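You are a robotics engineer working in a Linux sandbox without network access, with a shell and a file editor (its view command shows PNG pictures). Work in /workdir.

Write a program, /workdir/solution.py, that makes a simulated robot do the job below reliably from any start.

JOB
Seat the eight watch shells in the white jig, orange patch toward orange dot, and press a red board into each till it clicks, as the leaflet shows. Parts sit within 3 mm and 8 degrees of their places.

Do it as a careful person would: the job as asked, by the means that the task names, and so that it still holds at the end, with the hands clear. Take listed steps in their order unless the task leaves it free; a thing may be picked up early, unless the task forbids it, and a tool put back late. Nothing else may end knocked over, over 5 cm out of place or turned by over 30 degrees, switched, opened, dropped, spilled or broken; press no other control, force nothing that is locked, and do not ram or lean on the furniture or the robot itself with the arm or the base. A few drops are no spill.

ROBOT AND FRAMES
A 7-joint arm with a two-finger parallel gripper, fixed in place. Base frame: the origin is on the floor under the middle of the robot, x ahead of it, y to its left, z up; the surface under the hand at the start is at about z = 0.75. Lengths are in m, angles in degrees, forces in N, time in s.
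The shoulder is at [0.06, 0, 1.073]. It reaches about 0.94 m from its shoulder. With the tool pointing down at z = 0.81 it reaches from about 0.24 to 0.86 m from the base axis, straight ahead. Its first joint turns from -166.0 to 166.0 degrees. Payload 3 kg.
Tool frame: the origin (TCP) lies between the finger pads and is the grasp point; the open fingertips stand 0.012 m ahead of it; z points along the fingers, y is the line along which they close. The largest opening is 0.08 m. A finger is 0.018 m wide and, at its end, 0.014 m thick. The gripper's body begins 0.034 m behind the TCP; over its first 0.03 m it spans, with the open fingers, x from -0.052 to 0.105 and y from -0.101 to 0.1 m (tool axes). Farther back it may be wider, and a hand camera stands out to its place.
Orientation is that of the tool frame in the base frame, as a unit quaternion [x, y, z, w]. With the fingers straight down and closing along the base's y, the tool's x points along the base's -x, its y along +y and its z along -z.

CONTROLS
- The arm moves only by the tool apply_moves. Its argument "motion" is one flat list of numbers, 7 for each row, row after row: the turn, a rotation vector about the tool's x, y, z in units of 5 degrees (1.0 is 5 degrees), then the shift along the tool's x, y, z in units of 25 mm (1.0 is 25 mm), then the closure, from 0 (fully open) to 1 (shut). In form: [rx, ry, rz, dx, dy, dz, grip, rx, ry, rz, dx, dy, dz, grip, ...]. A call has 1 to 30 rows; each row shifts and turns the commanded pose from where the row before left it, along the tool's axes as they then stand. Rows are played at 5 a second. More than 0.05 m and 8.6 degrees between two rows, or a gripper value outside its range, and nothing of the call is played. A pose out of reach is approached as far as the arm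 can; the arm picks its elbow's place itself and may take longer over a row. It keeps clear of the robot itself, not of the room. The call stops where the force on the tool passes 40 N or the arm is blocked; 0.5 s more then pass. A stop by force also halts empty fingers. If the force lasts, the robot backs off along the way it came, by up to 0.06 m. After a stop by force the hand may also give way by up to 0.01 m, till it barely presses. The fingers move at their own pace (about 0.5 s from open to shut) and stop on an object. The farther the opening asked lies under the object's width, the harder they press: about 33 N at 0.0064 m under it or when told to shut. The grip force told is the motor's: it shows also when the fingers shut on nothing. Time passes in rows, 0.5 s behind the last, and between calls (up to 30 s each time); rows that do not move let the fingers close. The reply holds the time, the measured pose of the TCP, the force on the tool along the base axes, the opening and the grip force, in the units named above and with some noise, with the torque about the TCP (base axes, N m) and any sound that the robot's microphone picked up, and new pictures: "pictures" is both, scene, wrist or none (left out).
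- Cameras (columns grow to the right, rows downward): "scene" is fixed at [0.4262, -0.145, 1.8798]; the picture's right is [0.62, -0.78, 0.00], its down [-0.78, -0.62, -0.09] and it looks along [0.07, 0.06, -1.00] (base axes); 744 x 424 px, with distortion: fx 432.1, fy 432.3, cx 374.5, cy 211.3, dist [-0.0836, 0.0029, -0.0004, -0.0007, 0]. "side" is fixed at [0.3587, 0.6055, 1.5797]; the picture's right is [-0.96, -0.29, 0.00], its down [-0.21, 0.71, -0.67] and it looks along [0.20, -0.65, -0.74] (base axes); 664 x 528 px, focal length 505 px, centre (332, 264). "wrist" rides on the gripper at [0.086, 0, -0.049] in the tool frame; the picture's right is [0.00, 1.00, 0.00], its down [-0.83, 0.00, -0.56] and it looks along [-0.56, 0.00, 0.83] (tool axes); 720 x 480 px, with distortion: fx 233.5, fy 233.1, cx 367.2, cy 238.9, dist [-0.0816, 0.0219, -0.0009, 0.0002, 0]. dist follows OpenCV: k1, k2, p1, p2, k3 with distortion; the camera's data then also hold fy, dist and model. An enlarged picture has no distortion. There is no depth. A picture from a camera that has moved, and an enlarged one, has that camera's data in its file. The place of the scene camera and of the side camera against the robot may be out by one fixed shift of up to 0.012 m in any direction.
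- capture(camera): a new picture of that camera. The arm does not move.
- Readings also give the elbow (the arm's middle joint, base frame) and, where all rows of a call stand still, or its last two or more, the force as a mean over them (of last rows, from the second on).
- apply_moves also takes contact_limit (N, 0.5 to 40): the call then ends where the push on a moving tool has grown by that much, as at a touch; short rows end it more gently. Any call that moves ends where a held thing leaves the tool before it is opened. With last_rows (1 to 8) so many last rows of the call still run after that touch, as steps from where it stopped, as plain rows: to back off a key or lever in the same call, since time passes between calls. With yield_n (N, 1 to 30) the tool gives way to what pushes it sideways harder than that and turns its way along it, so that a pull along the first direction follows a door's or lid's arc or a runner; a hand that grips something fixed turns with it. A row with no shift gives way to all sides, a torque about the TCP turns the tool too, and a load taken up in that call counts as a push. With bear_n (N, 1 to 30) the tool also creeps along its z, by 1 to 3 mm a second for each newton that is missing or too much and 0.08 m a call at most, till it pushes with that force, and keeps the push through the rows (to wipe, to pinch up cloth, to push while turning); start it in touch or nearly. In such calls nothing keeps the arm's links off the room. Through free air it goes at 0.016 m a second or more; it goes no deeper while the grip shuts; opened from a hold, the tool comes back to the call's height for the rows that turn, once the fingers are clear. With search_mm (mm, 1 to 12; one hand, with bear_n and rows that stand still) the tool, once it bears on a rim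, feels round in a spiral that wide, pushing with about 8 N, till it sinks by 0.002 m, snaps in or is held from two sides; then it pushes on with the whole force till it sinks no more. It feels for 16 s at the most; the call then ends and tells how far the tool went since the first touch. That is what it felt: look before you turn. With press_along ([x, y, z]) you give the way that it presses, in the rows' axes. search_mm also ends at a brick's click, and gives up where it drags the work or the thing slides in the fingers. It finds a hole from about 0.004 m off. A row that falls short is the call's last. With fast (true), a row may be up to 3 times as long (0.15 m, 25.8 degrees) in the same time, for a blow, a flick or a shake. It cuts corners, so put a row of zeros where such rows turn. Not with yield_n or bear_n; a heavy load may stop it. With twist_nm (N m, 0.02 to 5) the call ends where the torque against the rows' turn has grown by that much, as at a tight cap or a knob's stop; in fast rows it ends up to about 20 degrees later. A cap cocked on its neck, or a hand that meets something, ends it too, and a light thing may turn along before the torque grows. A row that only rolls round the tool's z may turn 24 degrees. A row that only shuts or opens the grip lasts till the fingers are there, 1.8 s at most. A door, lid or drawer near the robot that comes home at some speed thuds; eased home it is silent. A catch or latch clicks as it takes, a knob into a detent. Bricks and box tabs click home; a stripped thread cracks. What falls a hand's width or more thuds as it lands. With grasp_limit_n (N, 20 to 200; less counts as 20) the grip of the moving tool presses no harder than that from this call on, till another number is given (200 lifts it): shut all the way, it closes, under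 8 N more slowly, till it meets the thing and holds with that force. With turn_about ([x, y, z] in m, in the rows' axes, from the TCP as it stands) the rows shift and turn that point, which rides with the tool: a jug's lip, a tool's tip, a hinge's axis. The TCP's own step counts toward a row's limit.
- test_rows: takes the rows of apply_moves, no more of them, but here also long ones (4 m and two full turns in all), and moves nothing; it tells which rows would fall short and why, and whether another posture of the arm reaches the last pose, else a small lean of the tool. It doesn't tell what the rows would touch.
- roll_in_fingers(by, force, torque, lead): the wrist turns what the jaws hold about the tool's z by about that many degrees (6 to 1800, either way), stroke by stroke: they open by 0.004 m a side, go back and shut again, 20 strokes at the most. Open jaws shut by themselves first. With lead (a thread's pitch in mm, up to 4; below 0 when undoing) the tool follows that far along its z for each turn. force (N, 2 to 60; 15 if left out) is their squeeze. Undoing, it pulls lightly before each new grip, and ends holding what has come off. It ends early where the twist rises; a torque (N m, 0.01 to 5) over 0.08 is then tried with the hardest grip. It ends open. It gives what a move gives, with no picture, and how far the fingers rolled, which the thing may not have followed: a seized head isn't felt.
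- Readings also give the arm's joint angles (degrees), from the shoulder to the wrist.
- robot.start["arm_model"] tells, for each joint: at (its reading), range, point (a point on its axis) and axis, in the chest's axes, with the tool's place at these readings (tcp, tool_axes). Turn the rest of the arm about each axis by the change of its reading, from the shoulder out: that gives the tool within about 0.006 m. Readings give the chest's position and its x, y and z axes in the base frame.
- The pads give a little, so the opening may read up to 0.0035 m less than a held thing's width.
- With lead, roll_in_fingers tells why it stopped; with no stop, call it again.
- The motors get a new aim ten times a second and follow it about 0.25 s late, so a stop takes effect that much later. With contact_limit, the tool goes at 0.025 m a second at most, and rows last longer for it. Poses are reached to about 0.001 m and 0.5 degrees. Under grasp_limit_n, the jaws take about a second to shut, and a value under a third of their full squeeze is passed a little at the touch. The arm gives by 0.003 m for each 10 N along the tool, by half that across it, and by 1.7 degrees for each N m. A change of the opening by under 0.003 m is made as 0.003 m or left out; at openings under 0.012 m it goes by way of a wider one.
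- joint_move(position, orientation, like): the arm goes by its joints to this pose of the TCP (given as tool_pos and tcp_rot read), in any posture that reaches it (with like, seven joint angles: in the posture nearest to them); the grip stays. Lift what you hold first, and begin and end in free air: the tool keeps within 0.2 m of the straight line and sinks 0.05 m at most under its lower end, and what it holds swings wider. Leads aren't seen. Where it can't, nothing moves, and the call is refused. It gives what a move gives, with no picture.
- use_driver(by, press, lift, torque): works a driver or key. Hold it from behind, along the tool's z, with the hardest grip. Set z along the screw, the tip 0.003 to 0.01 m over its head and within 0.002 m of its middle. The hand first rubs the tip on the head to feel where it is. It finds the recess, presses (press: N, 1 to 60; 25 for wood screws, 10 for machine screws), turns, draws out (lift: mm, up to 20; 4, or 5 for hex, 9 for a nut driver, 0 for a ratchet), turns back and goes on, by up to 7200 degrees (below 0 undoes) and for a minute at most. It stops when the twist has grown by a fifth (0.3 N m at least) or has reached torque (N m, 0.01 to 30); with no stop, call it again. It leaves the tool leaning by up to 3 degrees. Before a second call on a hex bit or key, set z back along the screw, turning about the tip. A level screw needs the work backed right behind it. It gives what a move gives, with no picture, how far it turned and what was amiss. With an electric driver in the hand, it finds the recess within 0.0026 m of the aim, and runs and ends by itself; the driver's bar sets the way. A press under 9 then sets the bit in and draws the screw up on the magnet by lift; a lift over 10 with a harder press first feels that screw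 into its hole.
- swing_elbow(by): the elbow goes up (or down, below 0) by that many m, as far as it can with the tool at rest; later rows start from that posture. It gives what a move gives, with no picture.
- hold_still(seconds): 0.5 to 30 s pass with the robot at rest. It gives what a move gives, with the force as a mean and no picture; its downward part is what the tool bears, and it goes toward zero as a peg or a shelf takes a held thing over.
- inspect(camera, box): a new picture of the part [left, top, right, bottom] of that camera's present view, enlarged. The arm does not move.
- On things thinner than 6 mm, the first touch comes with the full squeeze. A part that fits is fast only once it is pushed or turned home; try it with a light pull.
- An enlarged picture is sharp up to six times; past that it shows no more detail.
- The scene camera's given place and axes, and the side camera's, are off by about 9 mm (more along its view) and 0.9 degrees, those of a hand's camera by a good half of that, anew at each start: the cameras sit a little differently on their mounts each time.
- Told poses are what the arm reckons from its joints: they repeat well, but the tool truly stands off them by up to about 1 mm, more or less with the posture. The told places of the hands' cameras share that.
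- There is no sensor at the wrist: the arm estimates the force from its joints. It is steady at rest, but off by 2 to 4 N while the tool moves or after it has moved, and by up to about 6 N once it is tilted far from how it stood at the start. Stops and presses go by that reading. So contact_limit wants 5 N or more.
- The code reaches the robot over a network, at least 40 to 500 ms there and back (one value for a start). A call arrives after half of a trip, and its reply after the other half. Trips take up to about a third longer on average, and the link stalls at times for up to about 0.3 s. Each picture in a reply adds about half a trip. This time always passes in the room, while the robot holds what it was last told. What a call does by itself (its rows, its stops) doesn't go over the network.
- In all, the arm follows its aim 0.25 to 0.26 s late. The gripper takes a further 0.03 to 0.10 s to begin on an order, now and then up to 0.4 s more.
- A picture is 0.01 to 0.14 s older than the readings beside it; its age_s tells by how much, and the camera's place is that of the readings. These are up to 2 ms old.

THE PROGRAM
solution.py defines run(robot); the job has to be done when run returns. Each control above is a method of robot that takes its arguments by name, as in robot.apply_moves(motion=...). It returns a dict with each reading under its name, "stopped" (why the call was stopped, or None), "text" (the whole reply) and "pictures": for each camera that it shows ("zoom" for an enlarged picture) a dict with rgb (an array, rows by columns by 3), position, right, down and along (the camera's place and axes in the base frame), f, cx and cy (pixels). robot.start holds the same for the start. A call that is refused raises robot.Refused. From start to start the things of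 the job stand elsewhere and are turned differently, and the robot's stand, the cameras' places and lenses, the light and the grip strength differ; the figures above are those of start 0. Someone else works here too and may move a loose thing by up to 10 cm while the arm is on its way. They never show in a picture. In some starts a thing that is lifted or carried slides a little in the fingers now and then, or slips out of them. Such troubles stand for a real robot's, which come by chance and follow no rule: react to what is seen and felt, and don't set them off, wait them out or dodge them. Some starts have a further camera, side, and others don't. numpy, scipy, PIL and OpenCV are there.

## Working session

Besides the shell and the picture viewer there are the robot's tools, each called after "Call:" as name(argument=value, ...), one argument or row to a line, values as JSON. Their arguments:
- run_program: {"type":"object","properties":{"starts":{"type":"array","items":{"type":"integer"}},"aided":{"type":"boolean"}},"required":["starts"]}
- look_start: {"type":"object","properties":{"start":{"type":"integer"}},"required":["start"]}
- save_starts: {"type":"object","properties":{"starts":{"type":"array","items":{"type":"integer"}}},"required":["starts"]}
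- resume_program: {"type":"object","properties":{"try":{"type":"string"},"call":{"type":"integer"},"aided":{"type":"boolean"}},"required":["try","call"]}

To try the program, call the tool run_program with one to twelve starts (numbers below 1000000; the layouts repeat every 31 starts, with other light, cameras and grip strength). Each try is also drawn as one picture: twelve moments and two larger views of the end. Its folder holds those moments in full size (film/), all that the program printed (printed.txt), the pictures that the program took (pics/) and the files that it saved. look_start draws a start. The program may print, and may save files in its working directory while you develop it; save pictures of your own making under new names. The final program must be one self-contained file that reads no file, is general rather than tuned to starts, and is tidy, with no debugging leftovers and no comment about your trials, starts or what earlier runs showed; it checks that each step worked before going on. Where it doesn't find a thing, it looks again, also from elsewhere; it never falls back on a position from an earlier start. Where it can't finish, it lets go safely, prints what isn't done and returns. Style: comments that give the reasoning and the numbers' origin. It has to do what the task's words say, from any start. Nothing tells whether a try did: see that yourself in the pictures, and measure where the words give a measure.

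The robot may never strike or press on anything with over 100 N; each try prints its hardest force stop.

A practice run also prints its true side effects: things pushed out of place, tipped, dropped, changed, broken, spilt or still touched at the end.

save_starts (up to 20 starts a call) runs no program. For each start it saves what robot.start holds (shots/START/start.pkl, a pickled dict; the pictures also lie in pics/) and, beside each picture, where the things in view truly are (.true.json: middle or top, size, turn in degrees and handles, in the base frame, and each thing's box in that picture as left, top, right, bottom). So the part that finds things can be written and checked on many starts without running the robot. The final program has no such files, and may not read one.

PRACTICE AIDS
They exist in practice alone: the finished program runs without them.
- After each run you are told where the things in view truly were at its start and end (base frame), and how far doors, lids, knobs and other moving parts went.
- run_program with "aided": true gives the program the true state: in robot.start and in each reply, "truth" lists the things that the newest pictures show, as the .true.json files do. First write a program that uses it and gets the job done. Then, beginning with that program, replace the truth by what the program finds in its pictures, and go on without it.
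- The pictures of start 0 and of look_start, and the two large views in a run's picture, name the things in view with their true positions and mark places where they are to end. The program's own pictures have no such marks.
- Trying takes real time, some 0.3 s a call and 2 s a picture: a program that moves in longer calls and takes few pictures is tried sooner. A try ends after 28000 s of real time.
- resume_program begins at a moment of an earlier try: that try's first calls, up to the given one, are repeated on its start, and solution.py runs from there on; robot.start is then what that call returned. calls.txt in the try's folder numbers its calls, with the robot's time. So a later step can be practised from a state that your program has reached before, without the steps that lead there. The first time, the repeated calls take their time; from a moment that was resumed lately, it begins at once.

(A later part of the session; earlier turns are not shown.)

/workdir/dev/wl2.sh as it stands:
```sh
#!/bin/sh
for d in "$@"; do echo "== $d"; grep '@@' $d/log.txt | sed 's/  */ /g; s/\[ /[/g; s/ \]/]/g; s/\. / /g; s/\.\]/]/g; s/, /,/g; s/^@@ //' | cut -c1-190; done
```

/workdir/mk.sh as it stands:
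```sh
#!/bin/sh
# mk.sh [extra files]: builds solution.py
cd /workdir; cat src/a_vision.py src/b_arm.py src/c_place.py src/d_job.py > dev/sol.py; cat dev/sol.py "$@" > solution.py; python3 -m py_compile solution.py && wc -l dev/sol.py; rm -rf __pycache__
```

```bash
cd /workdir; cp -r src src_067; cp dev/sol.py dev/solution_067.py; for d in runs/067_start*; do echo "== $d"; grep -E -A1 '^(Trouble|While)' $d/log.txt | tr '\n' ' '; echo; done; dev/wl2.sh runs/067_start{477,508,486,517,467} | cut -c1-160
```

```text
== runs/067_start467

== runs/067_start468
Trouble: the board is no longer where it was.       ^^^^ at #148 -- Trouble: stopped in row 3: the held thing left the tool; the commanded pose is now the measured one.       ^^^^ at #605 
== runs/067_start471
Trouble: the shell is no longer where it was.       ^^^^ at #276 
== runs/067_start473

== runs/067_start477

== runs/067_start482

== runs/067_start486
Trouble: stopped in row 4: the held thing left the tool; the commanded pose is now the measured one.       ^^^^ at #294 
== runs/067_start488

== runs/067_start491

== runs/067_start492

== runs/067_start508
Trouble: the shell is no longer where it was.       ^^^^ at #532 
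== runs/067_start517
Trouble: the shell is no longer where it was.       ^^^^ at #253 
== runs/067_start477
158.6 #78 WEDGED [69 -14.8 -0] yaw -78.7 tilt 3.5 n [3.3 1] motor [48.6 -23.9 4.3] ['lengthwise','round','tipped']
232.9 ease [0 18 0] [0 0 -11] 18 calls 41 went [-4.8 -3.4 -0.3] turn 11 w 2.8 grip 29.0
253.6 #133 WEDGED [68.8 -17.1 -0.5] yaw -89.5 tilt 3.4 n [3.3 -0.8] motor [47 -22.4 3.7] ['lengthwise','round','tipped']
272.6 ease [-0 18 0] [0 0 -1] 17 calls 10 went [-0.1 -0.1 -0.1] turn 0 w 2.8 grip 29.3
293.1 #157 WEDGED [68.7 -17.5 -0.3] yaw -90.3 tilt 3.4 n [3.2 -0.9] motor [46.8 -22.4 3.9] ['lengthwise','round','tipped']
439.4 ease [0 -32 0] [0 0 0] 26 calls 81 went [-2 -26 1.3] turn 1 w 3.4 grip 29.1
460.6 #252 WEDGED [68.7 -43.4 -0.7] yaw -94.9 tilt 3.2 n [3.2 0.4] motor [46.5 -46.4 3.6] ['lengthwise','round','tipped']
569.4 ease [-3 -32 0] [0 0 -35] 19 calls 60 went [-17.7 -11.2 0.5] turn 35 w 2.5 grip 29.2
598.1 #326 WEDGED [66.7 -58.9 -0.5] yaw -130.6 tilt 3.1 n [2.5 -1.8] motor [46.9 -48.5 3.7] ['lengthwise','round','into room','tipped']
664.0 ease [-21 -24 0] [0 0 -35] 19 calls 36 went [-14.6 11.4 -0.6] turn 35 w 2.8 grip 28.8
684.5 #376 WEDGED [62.1 -61.3 0.1] yaw -165.6 tilt 3.8 n [-0.8 -3.7] motor [51.7 -41.5 4.3] ['lengthwise','round','into room','tipped']
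751.8 ease [18 -0 0] [0 0 -14] 16 calls 37 went [13.8 3.9 0.9] turn 13 w 2.8 grip 29.0
771.3 #426 WEDGED [76.6 -64.9 -0.7] yaw 179.8 tilt 1.4 n [0.3 1.4] motor [71.6 -42.8 1.8] ['into room','tipped']
784.3 ease [-0 -18 0] [0 0 -4] 2 calls 7 went [-0.1 -9.4 0.1] turn 4 w 2.5 grip 29.4
1531.5 NOFIT nest 7 board slack 0 axis 89.8 tilt 145.5 cam 59.3 strain 0.0 [0.13 0.42 75.83 17]
== runs/067_start508
168.2 #81 WEDGED [68.7 -15.4 -0.7] yaw -78.9 tilt 3.2 n [3 1.1] motor [48.3 -24.5 3.5] ['lengthwise','round','tipped']
223.3 ease [0 18 0] [0 0 -11] 19 calls 30 went [-4.9 -3 -0.4] turn 11 w 2.7 grip 29.2
252.6 #126 WEDGED [68.9 -17.2 -0.4] yaw -89.7 tilt 3.6 n [3.4 -0.9] motor [47.2 -22.4 3.9] ['lengthwise','round','tipped']
271.6 ease [-0 18 0] [0 0 -0] 17 calls 10 went [0.1 0.1 -0.1] turn 0 w 2.7 grip 29.1
290.9 #149 WEDGED [68.9 -17.5 -0.1] yaw -90.2 tilt 3.3 n [3.2 -0.6] motor [47.1 -22.5 4] ['lengthwise','round','tipped']
452.6 ease [0 -32 0] [0 0 0] 26 calls 90 went [-2.5 -30.8 2.1] turn 2 w 3.1 grip 29.1
473.1 #253 WEDGED [69 -48.9 -0.5] yaw -94.5 tilt 3.3 n [2.9 1.5] motor [46.8 -52 3.7] ['lengthwise','round','tipped']
546.3 ease [-3 -32 1] [0 0 -35] 19 calls 40 went [-16.7 -7 0.6] turn 35 w 2.7 grip 29.2
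575.4 #307 WEDGED [66.6 -58.5 -0.2] yaw -130.1 tilt 3.3 n [2.8 -1.8] motor [46.8 -48.3 4.1] ['lengthwise','round','into room','tipped']
658.0 ease [-21 -24 0] [0 0 -35] 19 calls 46 went [-22.6 -7.1 4] turn 34 w 0.0 grip 22.7
681.8 #367 WEDGED [61 -62 0.5] yaw -170.6 tilt 3.5 n [-0.8 -3.4] motor [52.4 -41.4 4.6] ['lengthwise','round','into room','tipped']
754.5 ease [18 -0 0] [0 0 -9] 15 calls 40 went [15.7 1 1.1] turn 8 w 2.7 grip 28.5
773.5 #420 WEDGED [76.9 -65.6 -0.5] yaw -179.3 tilt 1.5 n [0.4 1.4] motor [71.7 -43.6 2] ['into room','tipped']
784.8 ease [-6 -17 0] [0 0 -8] 1 calls 6 went [-0.9 -6 2.3] turn 6 w 2.7 grip 28.5
1251.6 NOFIT nest 7 shell slack 0 axis 0.1 tilt 179.6 cam 89.9 strain 0.0 [0.18 0.77 23.04 27.47]
1538.9 NOFIT nest 5 board slack 0 axis 89.5 tilt 149.3 cam 63.6 strain 0.0 [0.17 2.59 66.17 24.06]
1693.3 NOFIT nest 7 board slack 0 axis 89.2 tilt 137.2 cam 51.0 strain 0.0 [0.09 0.18 87.56 18.02]
== runs/067_start486
133.5 #74 WEDGED [-65.8 -8.6 -0.5] yaw -33.2 tilt 2.1 n [-2 0.6] motor [-73.8 -29.7 2.4] ['into room','tipped']
184.5 ease [-13 13 0] [0 0 -6] 7 calls 31 went [7.8 9.2 -0.2] turn 5 w 2.8 grip 29.0
201.5 #118 WEDGED [-58 -0.8 0.6] yaw -36.9 tilt 4.7 n [-4.1 -2.2] motor [-67.3 -21.5 2.1] ['into room','tipped']
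238.0 ease [-17 6 0] [0 0 -4] 9 calls 22 went [-6 2.7 1.3] turn 3 w 2.8 grip 29.0
254.9 #153 WEDGED [-61.7 5.2 4] yaw -38.0 tilt 3.2 n [0.6 3.1] motor [-71.3 -15.1 8.2] ['into room','tipped']
268.2 ease [-14 -11 0] [0 0 -6] 8 calls 8 went [-11.2 -8.4 2.4] turn 6 w 2.7 grip 29.4
== runs/067_start517
130.9 #72 WEDGED [-65.9 -8.6 -0.4] yaw -33.2 tilt 2.1 n [-1.9 0.8] motor [-73.9 -29.7 2.6] ['into room','tipped']
184.3 ease [-15 10 0] [0 0 0] 7 calls 32 went [6.2 9.3 0.5] turn 1 w 3.1 grip 25.7
201.0 #117 WEDGED [-59.2 1.8 1.3] yaw -30.6 tilt 7.8 n [-5.2 -5.7] motor [-66.2 -19.8 1.5] ['into room','tipped']
218.2 ease [-18 3 0] [0 0 -6] 9 calls 10 went [-9.3 -2.7 4.4] turn 6 w 3.1 grip 18.1
1055.5 NOFIT nest 7 board slack 0 axis 89.9 tilt 161.9 cam 78.7 strain inf [0.19 35.52 19.6 164.8]
== runs/067_start467
144.3 #73 WEDGED [70.8 20.3 -0.2] yaw -113.2 tilt 3.2 n [2.6 -1.8] motor [48.7 24.3 3.9] ['lengthwise','round','tipped']
232.6 ease [-0 -18 0] [0 0 23] 19 calls 51 went [8.4 -20.6 0.8] turn 24 w 2.5 grip 43.8
254.1 #138 WEDGED [69.1 1.5 -0.2] yaw -90.7 tilt 2.0 n [-1.6 1.2] motor [47 -3.2 2.2] ['into room','tipped']
287.9 ease [-0 -18 0] [0 0 -14] 7 calls 19 went [-3.8 -3.8 1.3] turn 13 w 2.5 grip 44.4
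```

View /workdir/runs/067_start477/film.png

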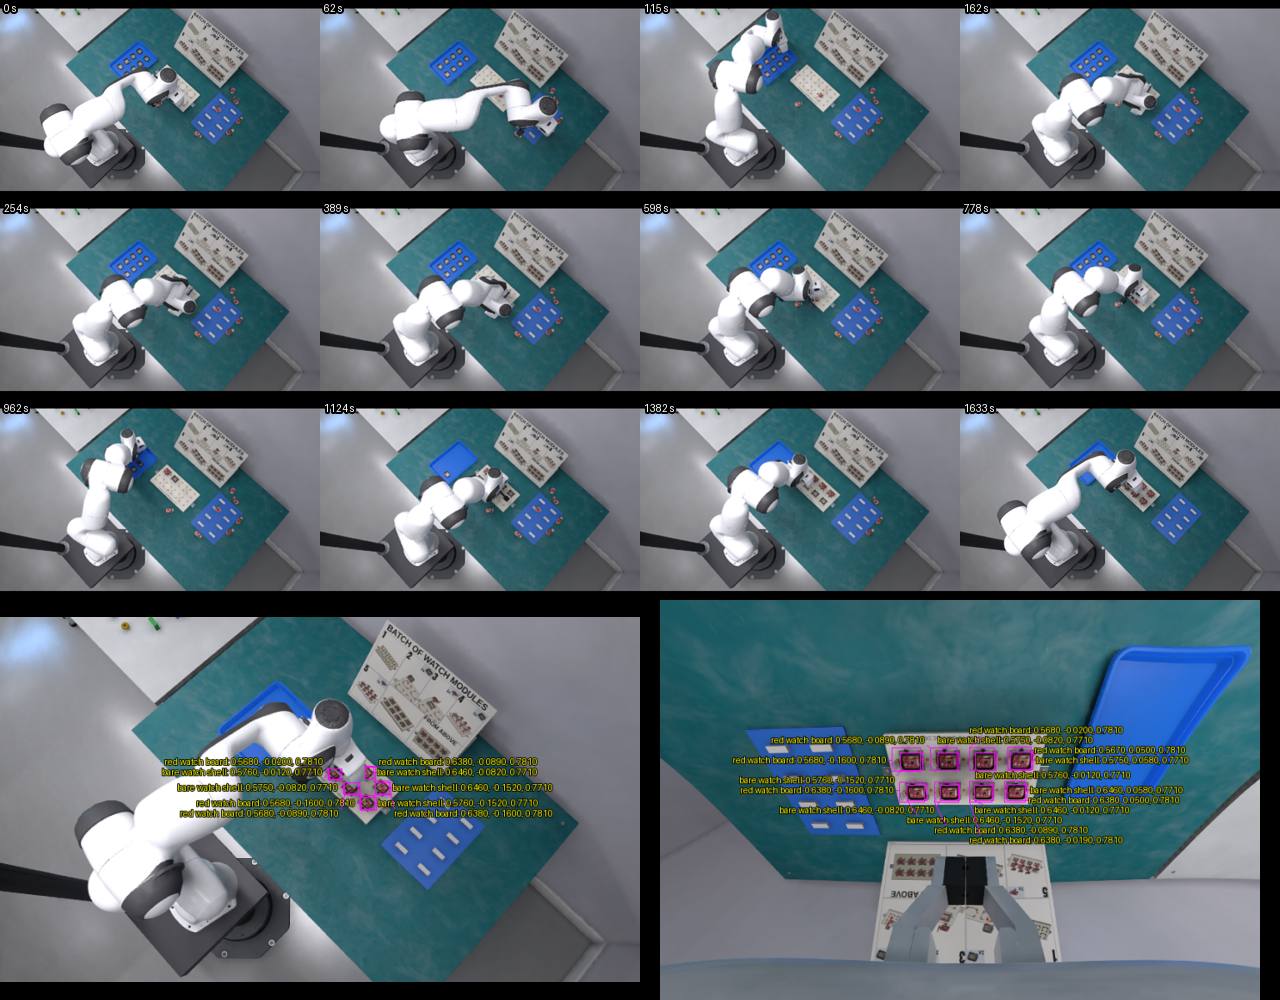

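```bash
cd /workdir && ./mk.sh && sed -n '/^def ways_out/,/^# ----/p' solution.py && sed -n '/    def pick/,/    def release/p' solution.py && awk 'length>110' solution.py | wc -l; python3 -m pyflakes solution.py 2>&1 | head; grep -n -i -E 'open\(["'"'"']|pickle|truth|imwrite|trial|earlier run|start [0-9]' solution.py
```

```text
1746 dev/sol.py
def ways_out(frame, caught):
    """Ways to free a board that is wedged under a nest's floor, by name, the likeliest first; none
    if it lies free. Each is a list of strokes: force, turn (rotation vector) and length. An edge
    at the floor's height may lie on it or under a guide; that shows when it is `caught` in a lift."""
    skirt, motor = carry(frame, SKIRT), carry(frame, [BOARD.motor])[0]
    if not np.any((inside_floors(skirt) > -0.5 * MM) & (caught | (skirt[:, 2] < 2.5 * MM))):
        return {}
    push, lift = 18, 10 * UP  # About what the pads hold without creeping.
    line_up = -wrapped(4 * heading(frame[:3, 0])) / 4
    lined_up, ways = levelled(frame) @ spin("z", line_up), {}

    # A motor on a floor tilts the board by 5.7 degrees, unless its own edge is caught under
    # that floor. Then nothing helps but to slide the motor off, lengthwise.
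    if inside_floors(motor) > -3 * MM and tilt(frame) < 4.6:
        ahead = lined_up[:3, 0]
        moves = np.outer(np.arange(-60, 61) * MM, ahead)
        move = min(moves[inside_floors(motor + moves) < -9 * MM], key=norm)
        ways["lengthwise"] = ways["round"] = [(push * unit(move), line_up * UP, norm(move))]
        # On a floor's short side the guides may stop the motor, 13 mm from the middle. The way
        # round draws the board up to a guide and swings it to the long side first. That takes a
        # push at which the pads creep, so it goes by 35 degrees for each grip.
        to_guide = 13 * MM + min((nest[:3, 3] - motor for nest in NESTS), key=norm) @ ahead
        if abs(ahead[1]) > abs(ahead[0]):
            ways["round"] = [(32 * ahead, line_up * UP, to_guide) if to_guide > 4 * MM
                             else (32 * frame[:3, 0], -35 * UP, 0.019)]

    # Where there is room close by, it is pushed and turned into that.
    moves, turns = lattice(range(-8, 9), range(-8, 9), [0]), np.arange(-20, 21, 2)
    goals = (pose(place=moves)[:, None] @ levelled(frame) @ spin("z", turns)).reshape(-1, 4, 4)
    goals = goals[inside_floors(carry(goals, SKIRT)).max(axis=1) < -1.5 * MM]
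    if len(goals):
        goal = goals[np.argmin(norm(carry(goals, SKIRT) - skirt, axis=(1, 2)))]
        move = (goal - levelled(frame))[:3] @ (*BOARD.grip_at, 1)
        turn = wrapped(heading(goal[:3, 0]) - heading(frame[:3, 0]))
        ways["into room"] = [(push * unit((goal - frame)[:3, 3]), turn * UP, norm(move))]

    # In a gap it is lined up and pushed toward its lower side, so that the higher one comes
    # out. That side is tipped up, to 26 degrees for the guides' sake, and leads the way out.
    across = max(np.eye(3)[:2], key=lambda axis: sum(
        inside_floors(carry(lined_up, SKIRT) + side * axis).max() for side in (-5 * MM, 5 * MM)))
    low = across * np.copysign(1, across @ frame[:3, 2])
    ways["tipped"] = [(push * low * (tilt(frame) < 5), line_up * UP, 0.02),
                      (lift, ramp(26 - tilt(frame)) * np.cross(UP, low), 0.02),
                      ((lift - push * low) / 2, 0 * UP, 0.006)]
    return ways


# ---------------------------------------------------------------- the table
    def pick(self, parts, later=0):
        """Take the easiest of these parts and lift it. A board that is wedged between the nests
        is eased out, with a new look and a new grip after each try."""
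        arm, futile = self.arm, []  # The ways out that haven't moved it.
        part = min(parts, key=lambda part: self.best_grip(part, later)[1])
        misses = sum(apart(failed, part.pose)[0] < 0.045 for failed in self.failed_grips)
        flat_board = part.kind is BOARD and not part.fallen
        # At 300 a grip is rolled, twisted, cramped and at the end of the reach, all at once.
        if flat_board and self.best_grip(part)[1] + 100 * misses > 300:
            part = self.slide(part)
        for tries in range(14):
            self.grasp(part, later)
            ways = ways_out(inv(self.jig) @ part.pose, tries > 0) if flat_board else {}
            way = min(ways, key=futile.count, default=None)
            if way:
                arm.open(0, force=200)
                for force, turn, length in ways[way]:
                    arm.ease(self.jig[:3, :3] @ force, self.jig[:3, :3] @ turn, length)
            if arm.feel(shift(z=0.012) @ arm.tool, force=14) < 3 * MM and arm.holding:
                return self.rise(0.021)
            before, part = part.body, self.leave()
            if norm(part.body - before, axis=1).max() < 2 * MM:
                futile.append(way)
            if len(futile) > 4:
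                break
        self.stuck.append(part.place)
        raise Trouble(f"the {part.kind.name} at {part.place.round(2)} is stuck")

    def release(self):
0
python3.13: No module named pyflakes
```

Call:
run_program(
  starts=[449,450,451,452,453,454,455,456,457,458,459,460],
)

```text
start 449: the program ran to its end; ended at 1124 s after 688 calls; force stops 0; side effects: none; picture: runs/068_start449/film.png
truly, at the start (base frame, m): bare watch shell middle [0.516, 0.505, 0.759], turned -87.0 degrees; bare watch shell middle [0.511, 0.431, 0.759], turned -94.0 degrees; bare watch shell middle [0.572, 0.501, 0.759], turned 75.0 degrees; bare watch shell middle [0.566, 0.427, 0.759], turned -96.0 degrees; bare watch shell middle [0.627, 0.497, 0.759], turned -105.0 degrees; bare watch shell middle [0.622, 0.423, 0.759], turned 90.0 degrees; bare watch shell middle [0.683, 0.493, 0.759], turned -96.0 degrees; bare watch shell middle [0.678, 0.419, 0.759], turned -84.0 degrees; red watch board middle [0.549, -0.347, 0.761], turned 22.0 degrees; red watch board middle [0.784, -0.364, 0.761], turned 133.0 degrees; red watch board middle [0.495, 0.053, 0.761], turned -25.0 degrees; red watch board middle [0.466, -0.112, 0.761], turned -100.0 degrees; red watch board middle [0.478, -0.249, 0.761], turned 78.0 degrees; red watch board middle [0.835, -0.163, 0.761], turned -1.0 degrees; red watch board middle [0.649, -0.092, 0.761], turned 99.0 degrees; red watch board middle [0.667, -0.316, 0.765], turned 40.0 degrees
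truly, at the end (base frame, m): bare watch shell middle [0.575, 0.139, 0.771], turned -90.0 degrees; bare watch shell middle [0.645, 0.068, 0.771], turned -90.0 degrees; bare watch shell middle [0.575, 0.067, 0.771], turned -90.0 degrees; bare watch shell middle [0.645, 0.138, 0.771], turned -91.0 degrees; bare watch shell middle [0.646, 0.209, 0.771], turned -90.0 degrees; bare watch shell middle [0.645, -0.002, 0.771], turned -90.0 degrees; bare watch shell middle [0.575, -0.001, 0.771], turned -90.0 degrees; bare watch shell middle [0.575, 0.209, 0.771], turned -90.0 degrees; red watch board middle [0.637, 0.13, 0.781], turned -90.0 degrees; red watch board middle [0.638, 0.06, 0.781], turned -90.0 degrees; red watch board middle [0.567, 0.06, 0.781], turned -90.0 degrees; red watch board middle [0.638, 0.201, 0.781], turned -90.0 degrees; red watch board middle [0.637, -0.009, 0.781], turned -90.0 degrees; red watch board middle [0.568, -0.009, 0.781], turned -90.0 degrees; red watch board middle [0.568, 0.201, 0.781], turned -90.0 degrees; red watch board middle [0.567, 0.131, 0.781], turned -90.0 degrees
Trouble: the board is no longer where it was.
Trouble: stopped in row 7: the held thing left the tool; the commanded pose is now the measured one.
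Trouble: the fingers didn't get hold of the board.
All eight shells are seated, and each board has clicked home.

start 450: the program ran to its end; ended at 936 s after 605 calls; force stops 0; side effects: none; picture: runs/068_start450/film.png
truly, at the start (base frame, m): bare watch shell middle [0.43, 0.501, 0.759], turned -59.0 degrees; bare watch shell middle [0.46, 0.433, 0.759], turned -66.0 degrees; bare watch shell middle [0.481, 0.524, 0.759], turned 103.0 degrees; bare watch shell middle [0.511, 0.456, 0.759], turned -68.0 degrees; bare watch shell middle [0.532, 0.546, 0.759], turned -77.0 degrees; bare watch shell middle [0.562, 0.479, 0.759], turned 117.0 degrees; bare watch shell middle [0.584, 0.569, 0.759], turned -68.0 degrees; bare watch shell middle [0.614, 0.501, 0.759], turned -57.0 degrees; red watch board middle [0.697, -0.045, 0.761], turned 16.0 degrees; red watch board middle [0.712, 0.056, 0.761], turned 150.0 degrees; red watch board middle [0.54, -0.216, 0.769], turned 114.0 degrees; red watch board middle [0.735, -0.202, 0.761], turned 151.0 degrees; red watch board middle [0.825, -0.264, 0.761], turned -92.0 degrees; red watch board middle [0.591, -0.293, 0.766], turned -117.0 degrees; red watch board middle [0.771, -0.33, 0.761], turned 104.0 degrees; red watch board middle [0.469, -0.167, 0.773], turned -7.0 degrees
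truly, at the end (base frame, m): bare watch shell middle [0.576, 0.258, 0.771], turned -90.0 degrees; bare watch shell middle [0.645, 0.258, 0.771], turned -90.0 degrees; bare watch shell middle [0.645, 0.048, 0.771], turned -90.0 degrees; bare watch shell middle [0.646, 0.118, 0.771], turned -90.0 degrees; bare watch shell middle [0.645, 0.188, 0.771], turned -90.0 degrees; bare watch shell middle [0.575, 0.118, 0.771], turned -90.0 degrees; bare watch shell middle [0.575, 0.049, 0.771], turned -90.0 degrees; bare watch shell middle [0.575, 0.188, 0.771], turned -90.0 degrees; red watch board middle [0.567, 0.18, 0.781], turned -90.0 degrees; red watch board middle [0.637, 0.18, 0.781], turned -90.0 degrees; red watch board middle [0.567, 0.11, 0.781], turned -90.0 degrees; red watch board middle [0.638, 0.041, 0.781], turned -90.0 degrees; red watch board middle [0.567, 0.041, 0.781], turned -90.0 degrees; red watch board middle [0.638, 0.111, 0.781], turned -90.0 degrees; red watch board middle [0.568, 0.251, 0.781], turned -90.0 degrees; red watch board middle [0.638, 0.251, 0.781], turned -90.0 degrees
All eight shells are seated, and each board has clicked home.

start 451: the program ran to its end; ended at 971 s after 638 calls; force stops 0; side effects: none; picture: runs/068_start451/film.png
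truly, at the start (base frame, m): bare watch shell middle [0.496, 0.455, 0.759], turned -102.0 degrees; bare watch shell middle [0.472, 0.385, 0.759], turned -109.0 degrees; bare watch shell middle [0.549, 0.436, 0.759], turned 60.0 degrees; bare watch shell middle [0.525, 0.366, 0.759], turned -111.0 degrees; bare watch shell middle [0.602, 0.418, 0.759], turned -120.0 degrees; bare watch shell middle [0.578, 0.348, 0.759], turned 75.0 degrees; bare watch shell middle [0.655, 0.4, 0.759], turned -111.0 degrees; bare watch shell middle [0.631, 0.33, 0.759], turned -100.0 degrees; red watch board middle [0.541, -0.147, 0.761], turned 90.0 degrees; red watch board middle [0.537, -0.214, 0.761], turned 86.0 degrees; red watch board middle [0.531, -0.001, 0.773], turned -137.0 degrees; red watch board middle [0.705, -0.399, 0.771], turned -46.0 degrees; red watch board middle [0.457, -0.14, 0.761], turned 146.0 degrees; red watch board middle [0.768, -0.444, 0.764], turned -60.0 degrees; red watch board middle [0.515, -0.383, 0.763], turned -146.0 degrees; red watch board middle [0.713, -0.031, 0.761], turned -172.0 degrees
truly, at the end (base frame, m): bare watch shell middle [0.575, 0.088, 0.771], turned -90.0 degrees; bare watch shell middle [0.576, -0.051, 0.771], turned -90.0 degrees; bare watch shell middle [0.575, 0.018, 0.771], turned -90.0 degrees; bare watch shell middle [0.646, 0.088, 0.771], turned -90.0 degrees; bare watch shell middle [0.645, 0.158, 0.771], turned -89.0 degrees; bare watch shell middle [0.644, -0.052, 0.771], turned -90.0 degrees; bare watch shell middle [0.575, 0.158, 0.771], turned -90.0 degrees; bare watch shell middle [0.645, 0.019, 0.771], turned -90.0 degrees; red watch board middle [0.637, -0.06, 0.781], turned -90.0 degrees; red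 watch board middle [0.637, 0.011, 0.781], turned -90.0 degrees; red watch board middle [0.637, 0.15, 0.781], turned -90.0 degrees; red watch board middle [0.567, 0.011, 0.781], turned -91.0 degrees; red watch board middle [0.568, 0.15, 0.781], turned -90.0 degrees; red watch board middle [0.568, -0.059, 0.781], turned -90.0 degrees; red watch board middle [0.638, 0.081, 0.781], turned -90.0 degrees; red watch board middle [0.567, 0.081, 0.781], turned -90.0 degrees
Trouble: the board is no longer where it was.
All eight shells are seated, and each board has clicked home.

start 452: the program ran to its end; ended at 932 s after 587 calls; force stops 0; side effects: none; picture: runs/068_start452/film.png
truly, at the start (base frame, m): bare watch shell middle [0.562, 0.557, 0.759], turned -106.0 degrees; bare watch shell middle [0.533, 0.49, 0.759], turned -113.0 degrees; bare watch shell middle [0.613, 0.535, 0.759], turned 56.0 degrees; bare watch shell middle [0.584, 0.467, 0.759], turned -116.0 degrees; bare watch shell middle [0.665, 0.513, 0.759], turned -124.0 degrees; bare watch shell middle [0.635, 0.445, 0.759], turned 70.0 degrees; bare watch shell middle [0.716, 0.49, 0.759], turned -115.0 degrees; bare watch shell middle [0.687, 0.423, 0.759], turned -104.0 degrees; red watch board middle [0.467, -0.111, 0.761], turned -165.0 degrees; red watch board middle [0.534, -0.258, 0.768], turned -109.0 degrees; red watch board middle [0.611, 0.15, 0.773], turned 107.0 degrees; red watch board middle [0.675, -0.196, 0.772], turned 32.0 degrees; red watch board middle [0.728, -0.286, 0.762], turned 122.0 degrees; red watch board middle [0.824, -0.106, 0.761], turned 125.0 degrees; red watch board middle [0.752, 0.042, 0.761], turned 157.0 degrees; red watch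 board middle [0.801, -0.263, 0.762], turned 64.0 degrees
truly, at the end (base frame, m): bare watch shell middle [0.576, 0.257, 0.771], turned -90.0 degrees; bare watch shell middle [0.645, 0.189, 0.771], turned -90.0 degrees; bare watch shell middle [0.575, 0.188, 0.771], turned -90.0 degrees; bare watch shell middle [0.645, 0.259, 0.771], turned -90.0 degrees; bare watch shell middle [0.575, 0.118, 0.771], turned -90.0 degrees; bare watch shell middle [0.645, 0.048, 0.771], turned -90.0 degrees; bare watch shell middle [0.575, 0.048, 0.771], turned -90.0 degrees; bare watch shell middle [0.646, 0.117, 0.771], turned -90.0 degrees; red watch board middle [0.638, 0.181, 0.781], turned -90.0 degrees; red watch board middle [0.567, 0.181, 0.781], turned -90.0 degrees; red watch board middle [0.638, 0.251, 0.781], turned -90.0 degrees; red watch board middle [0.567, 0.041, 0.781], turned -91.0 degrees; red watch board middle [0.638, 0.04, 0.781], turned -90.0 degrees; red watch board middle [0.568, 0.25, 0.781], turned -90.0 degrees; red watch board middle [0.567, 0.111, 0.781], turned -90.0 degrees; red watch board middle [0.638, 0.11, 0.781], turned -90.0 degrees
All eight shells are seated, and each board has clicked home.

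start 453: the program ran to its end; ended at 977 s after 619 calls; force stops 0; side effects: none; picture: runs/068_start453/film.png
truly, at the start (base frame, m): bare watch shell middle [0.208, 0.721, 0.759], turned -42.0 degrees; bare watch shell middle [0.257, 0.665, 0.759], turned -49.0 degrees; bare watch shell middle [0.251, 0.758, 0.759], turned 120.0 degrees; bare watch shell middle [0.299, 0.702, 0.759], turned -51.0 degrees; bare watch shell middle [0.293, 0.795, 0.759], turned -60.0 degrees; bare watch shell middle [0.341, 0.739, 0.759], turned 135.0 degrees; bare watch shell middle [0.335, 0.831, 0.759], turned -50.0 degrees; bare watch shell middle [0.384, 0.776, 0.759], turned -39.0 degrees; red watch board middle [0.646, 0.263, 0.764], turned 76.0 degrees; red watch board middle [0.515, 0.311, 0.761], turned 168.0 degrees; red watch board middle [0.604, 0.555, 0.761], turned -118.0 degrees; red watch board middle [0.731, 0.476, 0.761], turned 99.0 degrees; red watch board middle [0.829, 0.196, 0.772], turned -166.0 degrees; red watch board middle [0.704, 0.335, 0.762], turned 46.0 degrees; red watch board middle [0.793, 0.081, 0.761], turned 139.0 degrees; red watch board middle [0.683, 0.124, 0.761], turned 90.0 degrees
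truly, at the end (base frame, m): bare watch shell middle [0.585, 0.469, 0.771], turned -45.0 degrees; bare watch shell middle [0.536, 0.518, 0.771], turned -45.0 degrees; bare watch shell middle [0.635, 0.419, 0.771], turned -45.0 degrees; bare watch shell middle [0.486, 0.568, 0.771], turned -45.0 degrees; bare watch shell middle [0.486, 0.469, 0.771], turned -45.0 degrees; bare watch shell middle [0.436, 0.518, 0.771], turned -45.0 degrees; bare watch shell middle [0.585, 0.37, 0.771], turned -45.0 degrees; bare watch shell middle [0.536, 0.42, 0.771], turned -45.0 degrees; red watch board middle [0.584, 0.36, 0.781], turned -45.0 degrees; red watch board middle [0.486, 0.458, 0.781], turned -45.0 degrees; red watch board middle [0.536, 0.409, 0.781], turned -45.0 degrees; red watch board middle [0.436, 0.507, 0.781], turned -45.0 degrees; red watch board middle [0.536, 0.507, 0.781], turned -45.0 degrees; red watch board middle [0.585, 0.458, 0.781], turned -45.0 degrees; red watch board middle [0.635, 0.409, 0.781], turned -45.0 degrees; red watch board middle [0.486, 0.557, 0.781], turned -45.0 degrees
All eight shells are seated, and each board has clicked home.

start 454: the program ran to its end; ended at 1329 s after 666 calls; force stops 0; side effects: none; picture: runs/068_start454/film.png
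truly, at the start (base frame, m): bare watch shell middle [0.515, 0.496, 0.759], turned -67.0 degrees; bare watch shell middle [0.536, 0.425, 0.759], turned -73.0 degrees; bare watch shell middle [0.569, 0.511, 0.759], turned 95.0 degrees; bare watch shell middle [0.59, 0.44, 0.759], turned -76.0 degrees; bare watch shell middle [0.623, 0.527, 0.759], turned -85.0 degrees; bare watch shell middle [0.644, 0.456, 0.759], turned 110.0 degrees; bare watch shell middle [0.677, 0.542, 0.759], turned -75.0 degrees; bare watch shell middle [0.697, 0.471, 0.759], turned -64.0 degrees; red watch board middle [0.541, 0.071, 0.773], turned 48.0 degrees; red watch board middle [0.608, -0.256, 0.768], turned 96.0 degrees; red watch board middle [0.739, -0.273, 0.765], turned -53.0 degrees; red watch board middle [0.545, -0.118, 0.761], turned 93.0 degrees; red watch board middle [0.679, -0.335, 0.762], turned -98.0 degrees; red watch board middle [0.604, -0.028, 0.764], turned -53.0 degrees; red watch board middle [0.458, -0.205, 0.761], turned 89.0 degrees; red watch board middle [0.85, -0.291, 0.762], turned 177.0 degrees
truly, at the end (base frame, m): bare watch shell middle [0.576, 0.259, 0.771], turned -90.0 degrees; bare watch shell middle [0.645, 0.117, 0.771], turned -91.0 degrees; bare watch shell middle [0.646, 0.048, 0.771], turned -90.0 degrees; bare watch shell middle [0.646, 0.189, 0.771], turned -90.0 degrees; bare watch shell middle [0.645, 0.257, 0.771], turned -90.0 degrees; bare watch shell middle [0.575, 0.188, 0.771], turned -90.0 degrees; bare watch shell middle [0.575, 0.048, 0.771], turned -90.0 degrees; bare watch shell middle [0.575, 0.119, 0.771], turned -90.0 degrees; red watch board middle [0.638, 0.25, 0.781], turned -90.0 degrees; red watch board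 middle [0.567, 0.041, 0.781], turned -90.0 degrees; red watch board middle [0.568, 0.18, 0.781], turned -90.0 degrees; red watch board middle [0.638, 0.04, 0.781], turned -90.0 degrees; red watch board middle [0.637, 0.11, 0.781], turned -90.0 degrees; red watch board middle [0.638, 0.181, 0.781], turned -90.0 degrees; red watch board middle [0.567, 0.111, 0.781], turned -90.0 degrees; red watch board middle [0.568, 0.251, 0.781], turned -90.0 degrees
Trouble: the shell is no longer where it was.
All eight shells are seated, and each board has clicked home.

start 455: the program ran to its end; ended at 1320 s after 733 calls; force stops 1, the hardest at 40 N; side effects: none; picture: runs/068_start455/film.png
truly, at the start (base frame, m): bare watch shell middle [0.479, 0.35, 0.759], turned -86.0 degrees; bare watch shell middle [0.475, 0.276, 0.759], turned -92.0 degrees; bare watch shell middle [0.535, 0.347, 0.759], turned 76.0 degrees; bare watch shell middle [0.531, 0.273, 0.759], turned -95.0 degrees; bare watch shell middle [0.591, 0.345, 0.759], turned -104.0 degrees; bare watch shell middle [0.587, 0.271, 0.759], turned 91.0 degrees; bare watch shell middle [0.647, 0.342, 0.759], turned -94.0 degrees; bare watch shell middle [0.643, 0.268, 0.759], turned -83.0 degrees; red watch board middle [0.591, 0.067, 0.773], turned -123.0 degrees; red watch board middle [0.626, -0.18, 0.762], turned 30.0 degrees; red watch board middle [0.683, -0.465, 0.765], turned 112.0 degrees; red watch board middle [0.498, -0.168, 0.761], turned 60.0 degrees; red watch board middle [0.756, -0.276, 0.765], turned 4.0 degrees; red watch board middle [0.486, -0.401, 0.761], turned -113.0 degrees; red watch board middle [0.751, -0.06, 0.761], turned -168.0 degrees; red watch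 board middle [0.516, -0.485, 0.762], turned 59.0 degrees
truly, at the end (base frame, m): bare watch shell middle [0.646, -0.032, 0.771], turned -90.0 degrees; bare watch shell middle [0.575, -0.102, 0.771], turned -90.0 degrees; bare watch shell middle [0.646, 0.038, 0.771], turned -90.0 degrees; bare watch shell middle [0.575, -0.032, 0.771], turned -90.0 degrees; bare watch shell middle [0.645, 0.108, 0.771], turned -90.0 degrees; bare watch shell middle [0.645, -0.102, 0.771], turned -90.0 degrees; bare watch shell middle [0.574, 0.039, 0.771], turned -90.0 degrees; bare watch shell middle [0.575, 0.108, 0.771], turned -90.0 degrees; red watch board middle [0.638, 0.101, 0.781], turned -90.0 degrees; red watch board middle [0.567, -0.109, 0.781], turned -90.0 degrees; red watch board middle [0.567, 0.1, 0.781], turned -90.0 degrees; red watch board middle [0.567, 0.031, 0.781], turned -90.0 degrees; red watch board middle [0.567, -0.039, 0.781], turned -91.0 degrees; red watch board middle [0.638, -0.039, 0.781], turned -90.0 degrees; red watch board middle [0.637, -0.109, 0.781], turned -90.0 degrees; red watch board middle [0.638, 0.03, 0.781], turned -90.0 degrees
Trouble: the fingers didn't get hold of the board.
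All eight shells are seated, and each board has clicked home.

start 456: the program ran to its end; ended at 825 s after 542 calls; force stops 0; side effects: none; picture: runs/068_start456/film.png
truly, at the start (base frame, m): bare watch shell middle [0.508, 0.517, 0.759], turned -97.0 degrees; bare watch shell middle [0.49, 0.445, 0.759], turned -104.0 degrees; bare watch shell middle [0.562, 0.503, 0.759], turned 65.0 degrees; bare watch shell middle [0.545, 0.431, 0.759], turned -106.0 degrees; bare watch shell middle [0.617, 0.49, 0.759], turned -115.0 degrees; bare watch shell middle [0.599, 0.418, 0.759], turned 80.0 degrees; bare watch shell middle [0.671, 0.476, 0.759], turned -105.0 degrees; bare watch shell middle [0.653, 0.404, 0.759], turned -94.0 degrees; red watch board middle [0.779, -0.153, 0.767], turned 74.0 degrees; red watch board middle [0.523, -0.163, 0.765], turned 176.0 degrees; red watch board middle [0.613, -0.314, 0.761], turned -152.0 degrees; red watch board middle [0.445, 0.017, 0.761], turned -75.0 degrees; red watch board middle [0.787, -0.327, 0.761], turned 61.0 degrees; red watch board middle [0.49, -0.304, 0.761], turned 81.0 degrees; red watch board middle [0.622, -0.03, 0.763], turned 12.0 degrees; red watch board middle [0.496, -0.053, 0.761], turned -175.0 degrees
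truly, at the end (base frame, m): bare watch shell middle [0.574, 0.189, 0.771], turned -90.0 degrees; bare watch shell middle [0.575, 0.119, 0.771], turned -90.0 degrees; bare watch shell middle [0.575, 0.048, 0.771], turned -89.0 degrees; bare watch shell middle [0.645, 0.188, 0.771], turned -90.0 degrees; bare watch shell middle [0.645, 0.258, 0.771], turned -90.0 degrees; bare watch shell middle [0.644, 0.048, 0.771], turned -90.0 degrees; bare watch shell middle [0.575, 0.258, 0.771], turned -90.0 degrees; bare watch shell middle [0.645, 0.118, 0.771], turned -90.0 degrees; red watch board middle [0.567, 0.181, 0.781], turned -90.0 degrees; red watch board middle [0.637, 0.04, 0.781], turned -90.0 degrees; red watch board middle [0.637, 0.181, 0.781], turned -90.0 degrees; red watch board middle [0.637, 0.25, 0.781], turned -90.0 degrees; red watch board middle [0.638, 0.111, 0.781], turned -90.0 degrees; red watch board middle [0.567, 0.04, 0.781], turned -90.0 degrees; red watch board middle [0.567, 0.251, 0.781], turned -90.0 degrees; red watch board middle [0.568, 0.111, 0.781], turned -90.0 degrees
All eight shells are seated, and each board has clicked home.

start 457: the program ran to its end; ended at 1090 s after 670 calls; force stops 0; side effects: none; picture: runs/068_start457/film.png
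truly, at the start (base frame, m): bare watch shell middle [0.579, 0.317, 0.759], turned -61.0 degrees; bare watch shell middle [0.605, 0.249, 0.759], turned -68.0 degrees; bare watch shell middle [0.631, 0.338, 0.759], turned 101.0 degrees; bare watch shell middle [0.658, 0.269, 0.759], turned -71.0 degrees; bare watch shell middle [0.683, 0.358, 0.759], turned -80.0 degrees; bare watch shell middle [0.71, 0.289, 0.759], turned 115.0 degrees; bare watch shell middle [0.735, 0.378, 0.759], turned -70.0 degrees; bare watch shell middle [0.762, 0.309, 0.759], turned -59.0 degrees; red watch board middle [0.624, -0.476, 0.762], turned -173.0 degrees; red watch board middle [0.577, -0.13, 0.773], turned -136.0 degrees; red watch board middle [0.591, -0.233, 0.761], turned 46.0 degrees; red watch board middle [0.79, -0.174, 0.761], turned 50.0 degrees; red watch board middle [0.794, -0.432, 0.771], turned 24.0 degrees; red watch board middle [0.594, -0.351, 0.768], turned -53.0 degrees; red watch board middle [0.696, -0.22, 0.766], turned 2.0 degrees; red watch board middle [0.518, -0.467, 0.761], turned 110.0 degrees
truly, at the end (base frame, m): bare watch shell middle [0.625, 0.058, 0.771], turned -90.0 degrees; bare watch shell middle [0.695, 0.058, 0.771], turned -90.0 degrees; bare watch shell middle [0.695, -0.152, 0.771], turned -90.0 degrees; bare watch shell middle [0.696, -0.083, 0.771], turned -90.0 degrees; bare watch shell middle [0.625, -0.012, 0.771], turned -90.0 degrees; bare watch shell middle [0.695, -0.013, 0.771], turned -90.0 degrees; bare watch shell middle [0.625, -0.152, 0.771], turned -90.0 degrees; bare watch shell middle [0.625, -0.083, 0.771], turned -90.0 degrees; red watch board middle [0.687, 0.051, 0.781], turned -90.0 degrees; red watch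 board middle [0.688, -0.09, 0.781], turned -90.0 degrees; red watch board middle [0.617, -0.09, 0.781], turned -90.0 degrees; red watch board middle [0.687, -0.02, 0.781], turned -90.0 degrees; red watch board middle [0.617, 0.05, 0.781], turned -90.0 degrees; red watch board middle [0.687, -0.159, 0.781], turned -90.0 degrees; red watch board middle [0.618, -0.16, 0.781], turned -90.0 degrees; red watch board middle [0.617, -0.019, 0.781], turned -90.0 degrees
Trouble: the fingers didn't get hold of the shell.
All eight shells are seated, and each board has clicked home.

start 458: the program ran to its end; ended at 1002 s after 639 calls; force stops 0; side effects: none; picture: runs/068_start458/film.png
truly, at the start (base frame, m): bare watch shell middle [0.597, 0.391, 0.759], turned -86.0 degrees; bare watch shell middle [0.592, 0.317, 0.759], turned -93.0 degrees; bare watch shell middle [0.653, 0.388, 0.759], turned 76.0 degrees; bare watch shell middle [0.648, 0.314, 0.759], turned -95.0 degrees; bare watch shell middle [0.708, 0.385, 0.759], turned -104.0 degrees; bare watch shell middle [0.704, 0.311, 0.759], turned 90.0 degrees; bare watch shell middle [0.764, 0.381, 0.759], turned -95.0 degrees; bare watch shell middle [0.76, 0.308, 0.759], turned -84.0 degrees; red watch board middle [0.837, -0.428, 0.762], turned -169.0 degrees; red watch board middle [0.823, -0.192, 0.761], turned -44.0 degrees; red watch board middle [0.812, -0.025, 0.761], turned 13.0 degrees; red watch board middle [0.563, -0.266, 0.761], turned 76.0 degrees; red watch board middle [0.628, -0.48, 0.761], turned 52.0 degrees; red watch board middle [0.684, -0.348, 0.767], turned -157.0 degrees; red watch board middle [0.572, -0.12, 0.761], turned -97.0 degrees; red watch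 board middle [0.631, -0.245, 0.77], turned -178.0 degrees
truly, at the end (base frame, m): bare watch shell middle [0.746, -0.032, 0.771], turned -90.0 degrees; bare watch shell middle [0.675, 0.038, 0.771], turned -90.0 degrees; bare watch shell middle [0.745, 0.038, 0.771], turned -90.0 degrees; bare watch shell middle [0.675, -0.032, 0.771], turned -90.0 degrees; bare watch shell middle [0.745, 0.108, 0.771], turned -90.0 degrees; bare watch shell middle [0.744, -0.102, 0.771], turned -90.0 degrees; bare watch shell middle [0.675, -0.102, 0.771], turned -90.0 degrees; bare watch shell middle [0.676, 0.108, 0.771], turned -90.0 degrees; red watch board middle [0.668, -0.04, 0.781], turned -90.0 degrees; red watch board middle [0.667, -0.109, 0.781], turned -90.0 degrees; red watch board middle [0.738, -0.039, 0.781], turned -90.0 degrees; red watch board middle [0.737, -0.11, 0.781], turned -90.0 degrees; red watch board middle [0.738, 0.101, 0.781], turned -90.0 degrees; red watch board middle [0.668, 0.031, 0.781], turned -90.0 degrees; red watch board middle [0.738, 0.03, 0.781], turned -90.0 degrees; red watch board middle [0.668, 0.101, 0.781], turned -91.0 degrees
Trouble: the fingers didn't get hold of the shell.
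All eight shells are seated, and each board has clicked home.

start 459: the program ran to its end; ended at 893 s after 582 calls; force stops 0; side effects: none; picture: runs/068_start459/film.png
truly, at the start (base frame, m): bare watch shell middle [0.55, 0.389, 0.759], turned -101.0 degrees; bare watch shell middle [0.527, 0.319, 0.759], turned -108.0 degrees; bare watch shell middle [0.603, 0.371, 0.759], turned 61.0 degrees; bare watch shell middle [0.58, 0.301, 0.759], turned -111.0 degrees; bare watch shell middle [0.656, 0.354, 0.759], turned -119.0 degrees; bare watch shell middle [0.633, 0.283, 0.759], turned 75.0 degrees; bare watch shell middle [0.709, 0.336, 0.759], turned -110.0 degrees; bare watch shell middle [0.686, 0.266, 0.759], turned -99.0 degrees; red watch board middle [0.639, -0.513, 0.761], turned -65.0 degrees; red watch board middle [0.52, -0.485, 0.762], turned 143.0 degrees; red watch board middle [0.749, -0.034, 0.761], turned -41.0 degrees; red watch board middle [0.581, -0.354, 0.765], turned 54.0 degrees; red watch board middle [0.718, -0.162, 0.761], turned -97.0 degrees; red watch board middle [0.447, -0.367, 0.761], turned -63.0 degrees; red watch board middle [0.583, -0.244, 0.761], turned 11.0 degrees; red watch board middle [0.714, -0.525, 0.761], turned 44.0 degrees
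truly, at the end (base frame, m): bare watch shell middle [0.574, 0.058, 0.771], turned -90.0 degrees; bare watch shell middle [0.645, -0.152, 0.771], turned -90.0 degrees; bare watch shell middle [0.575, -0.081, 0.771], turned -90.0 degrees; bare watch shell middle [0.645, -0.013, 0.771], turned -90.0 degrees; bare watch shell middle [0.575, -0.152, 0.771], turned -90.0 degrees; bare watch shell middle [0.644, -0.082, 0.771], turned -90.0 degrees; bare watch shell middle [0.576, -0.012, 0.771], turned -90.0 degrees; bare watch shell middle [0.645, 0.058, 0.771], turned -90.0 degrees; red watch board middle [0.567, -0.089, 0.781], turned -90.0 degrees; red watch board middle [0.638, -0.16, 0.781], turned -90.0 degrees; red watch board middle [0.567, -0.159, 0.781], turned -90.0 degrees; red watch board middle [0.567, 0.051, 0.781], turned -90.0 degrees; red watch board middle [0.637, -0.089, 0.781], turned -90.0 degrees; red watch board middle [0.637, -0.02, 0.781], turned -91.0 degrees; red watch board middle [0.638, 0.051, 0.781], turned -90.0 degrees; red watch board middle [0.568, -0.019, 0.781], turned -91.0 degrees
Trouble: the fingers didn't get hold of the shell.
All eight shells are seated, and each board has clicked home.

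start 460: the program ran to its end; ended at 892 s after 628 calls; force stops 1, the hardest at 40 N; side effects: none; picture: runs/068_start460/film.png
truly, at the start (base frame, m): bare watch shell middle [0.536, 0.522, 0.759], turned -90.0 degrees; bare watch shell middle [0.527, 0.448, 0.759], turned -97.0 degrees; bare watch shell middle [0.592, 0.515, 0.759], turned 72.0 degrees; bare watch shell middle [0.582, 0.441, 0.759], turned -100.0 degrees; bare watch shell middle [0.647, 0.508, 0.759], turned -108.0 degrees; bare watch shell middle [0.638, 0.434, 0.759], turned 86.0 degrees; bare watch shell middle [0.703, 0.5, 0.759], turned -99.0 degrees; bare watch shell middle [0.694, 0.427, 0.759], turned -88.0 degrees; red watch board middle [0.629, 0.087, 0.773], turned -78.0 degrees; red watch board middle [0.624, -0.022, 0.761], turned 165.0 degrees; red watch board middle [0.696, 0.162, 0.772], turned 176.0 degrees; red watch board middle [0.802, -0.05, 0.762], turned -174.0 degrees; red watch board middle [0.616, -0.204, 0.767], turned -153.0 degrees; red watch board middle [0.858, 0.05, 0.761], turned -82.0 degrees; red watch board middle [0.72, 0.01, 0.773], turned 76.0 degrees; red watch board middle [0.691, -0.314, 0.761], turned -128.0 degrees
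truly, at the end (base frame, m): bare watch shell middle [0.674, 0.188, 0.771], turned -90.0 degrees; bare watch shell middle [0.745, 0.188, 0.771], turned -90.0 degrees; bare watch shell middle [0.676, 0.118, 0.771], turned -90.0 degrees; bare watch shell middle [0.745, 0.258, 0.771], turned -90.0 degrees; bare watch shell middle [0.676, 0.259, 0.771], turned -90.0 degrees; bare watch shell middle [0.745, 0.047, 0.771], turned -90.0 degrees; bare watch shell middle [0.676, 0.049, 0.771], turned -90.0 degrees; bare watch shell middle [0.745, 0.118, 0.771], turned -90.0 degrees; red watch board middle [0.738, 0.11, 0.781], turned -90.0 degrees; red watch board middle [0.668, 0.111, 0.781], turned -90.0 degrees; red watch board middle [0.738, 0.25, 0.781], turned -90.0 degrees; red watch board middle [0.737, 0.181, 0.781], turned -90.0 degrees; red watch board middle [0.667, 0.181, 0.781], turned -90.0 degrees; red watch board middle [0.668, 0.041, 0.781], turned -90.0 degrees; red watch board middle [0.668, 0.251, 0.781], turned -90.0 degrees; red watch board middle [0.738, 0.04, 0.781], turned -90.0 degrees
All eight shells are seated, and each board has clicked home.
```

```bash
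cd /workdir; cp solution.py dev/solution_068.py; for s in 455 460; do echo == $s; ls runs/068_start$s; grep -v -E 's (apply_moves|inspect|capture|swing_elbow)$' runs/068_start$s/calls.txt | head; cat runs/068_start$s/printed.txt; done
```

```text
== 455
calls.txt
film
film.png
pics
printed.txt
solution.py
Trouble: the fingers didn't get hold of the board.
All eight shells are seated, and each board has clicked home.
== 460
calls.txt
film
film.png
pics
printed.txt
solution.py
All eight shells are seated, and each board has clicked home.
```

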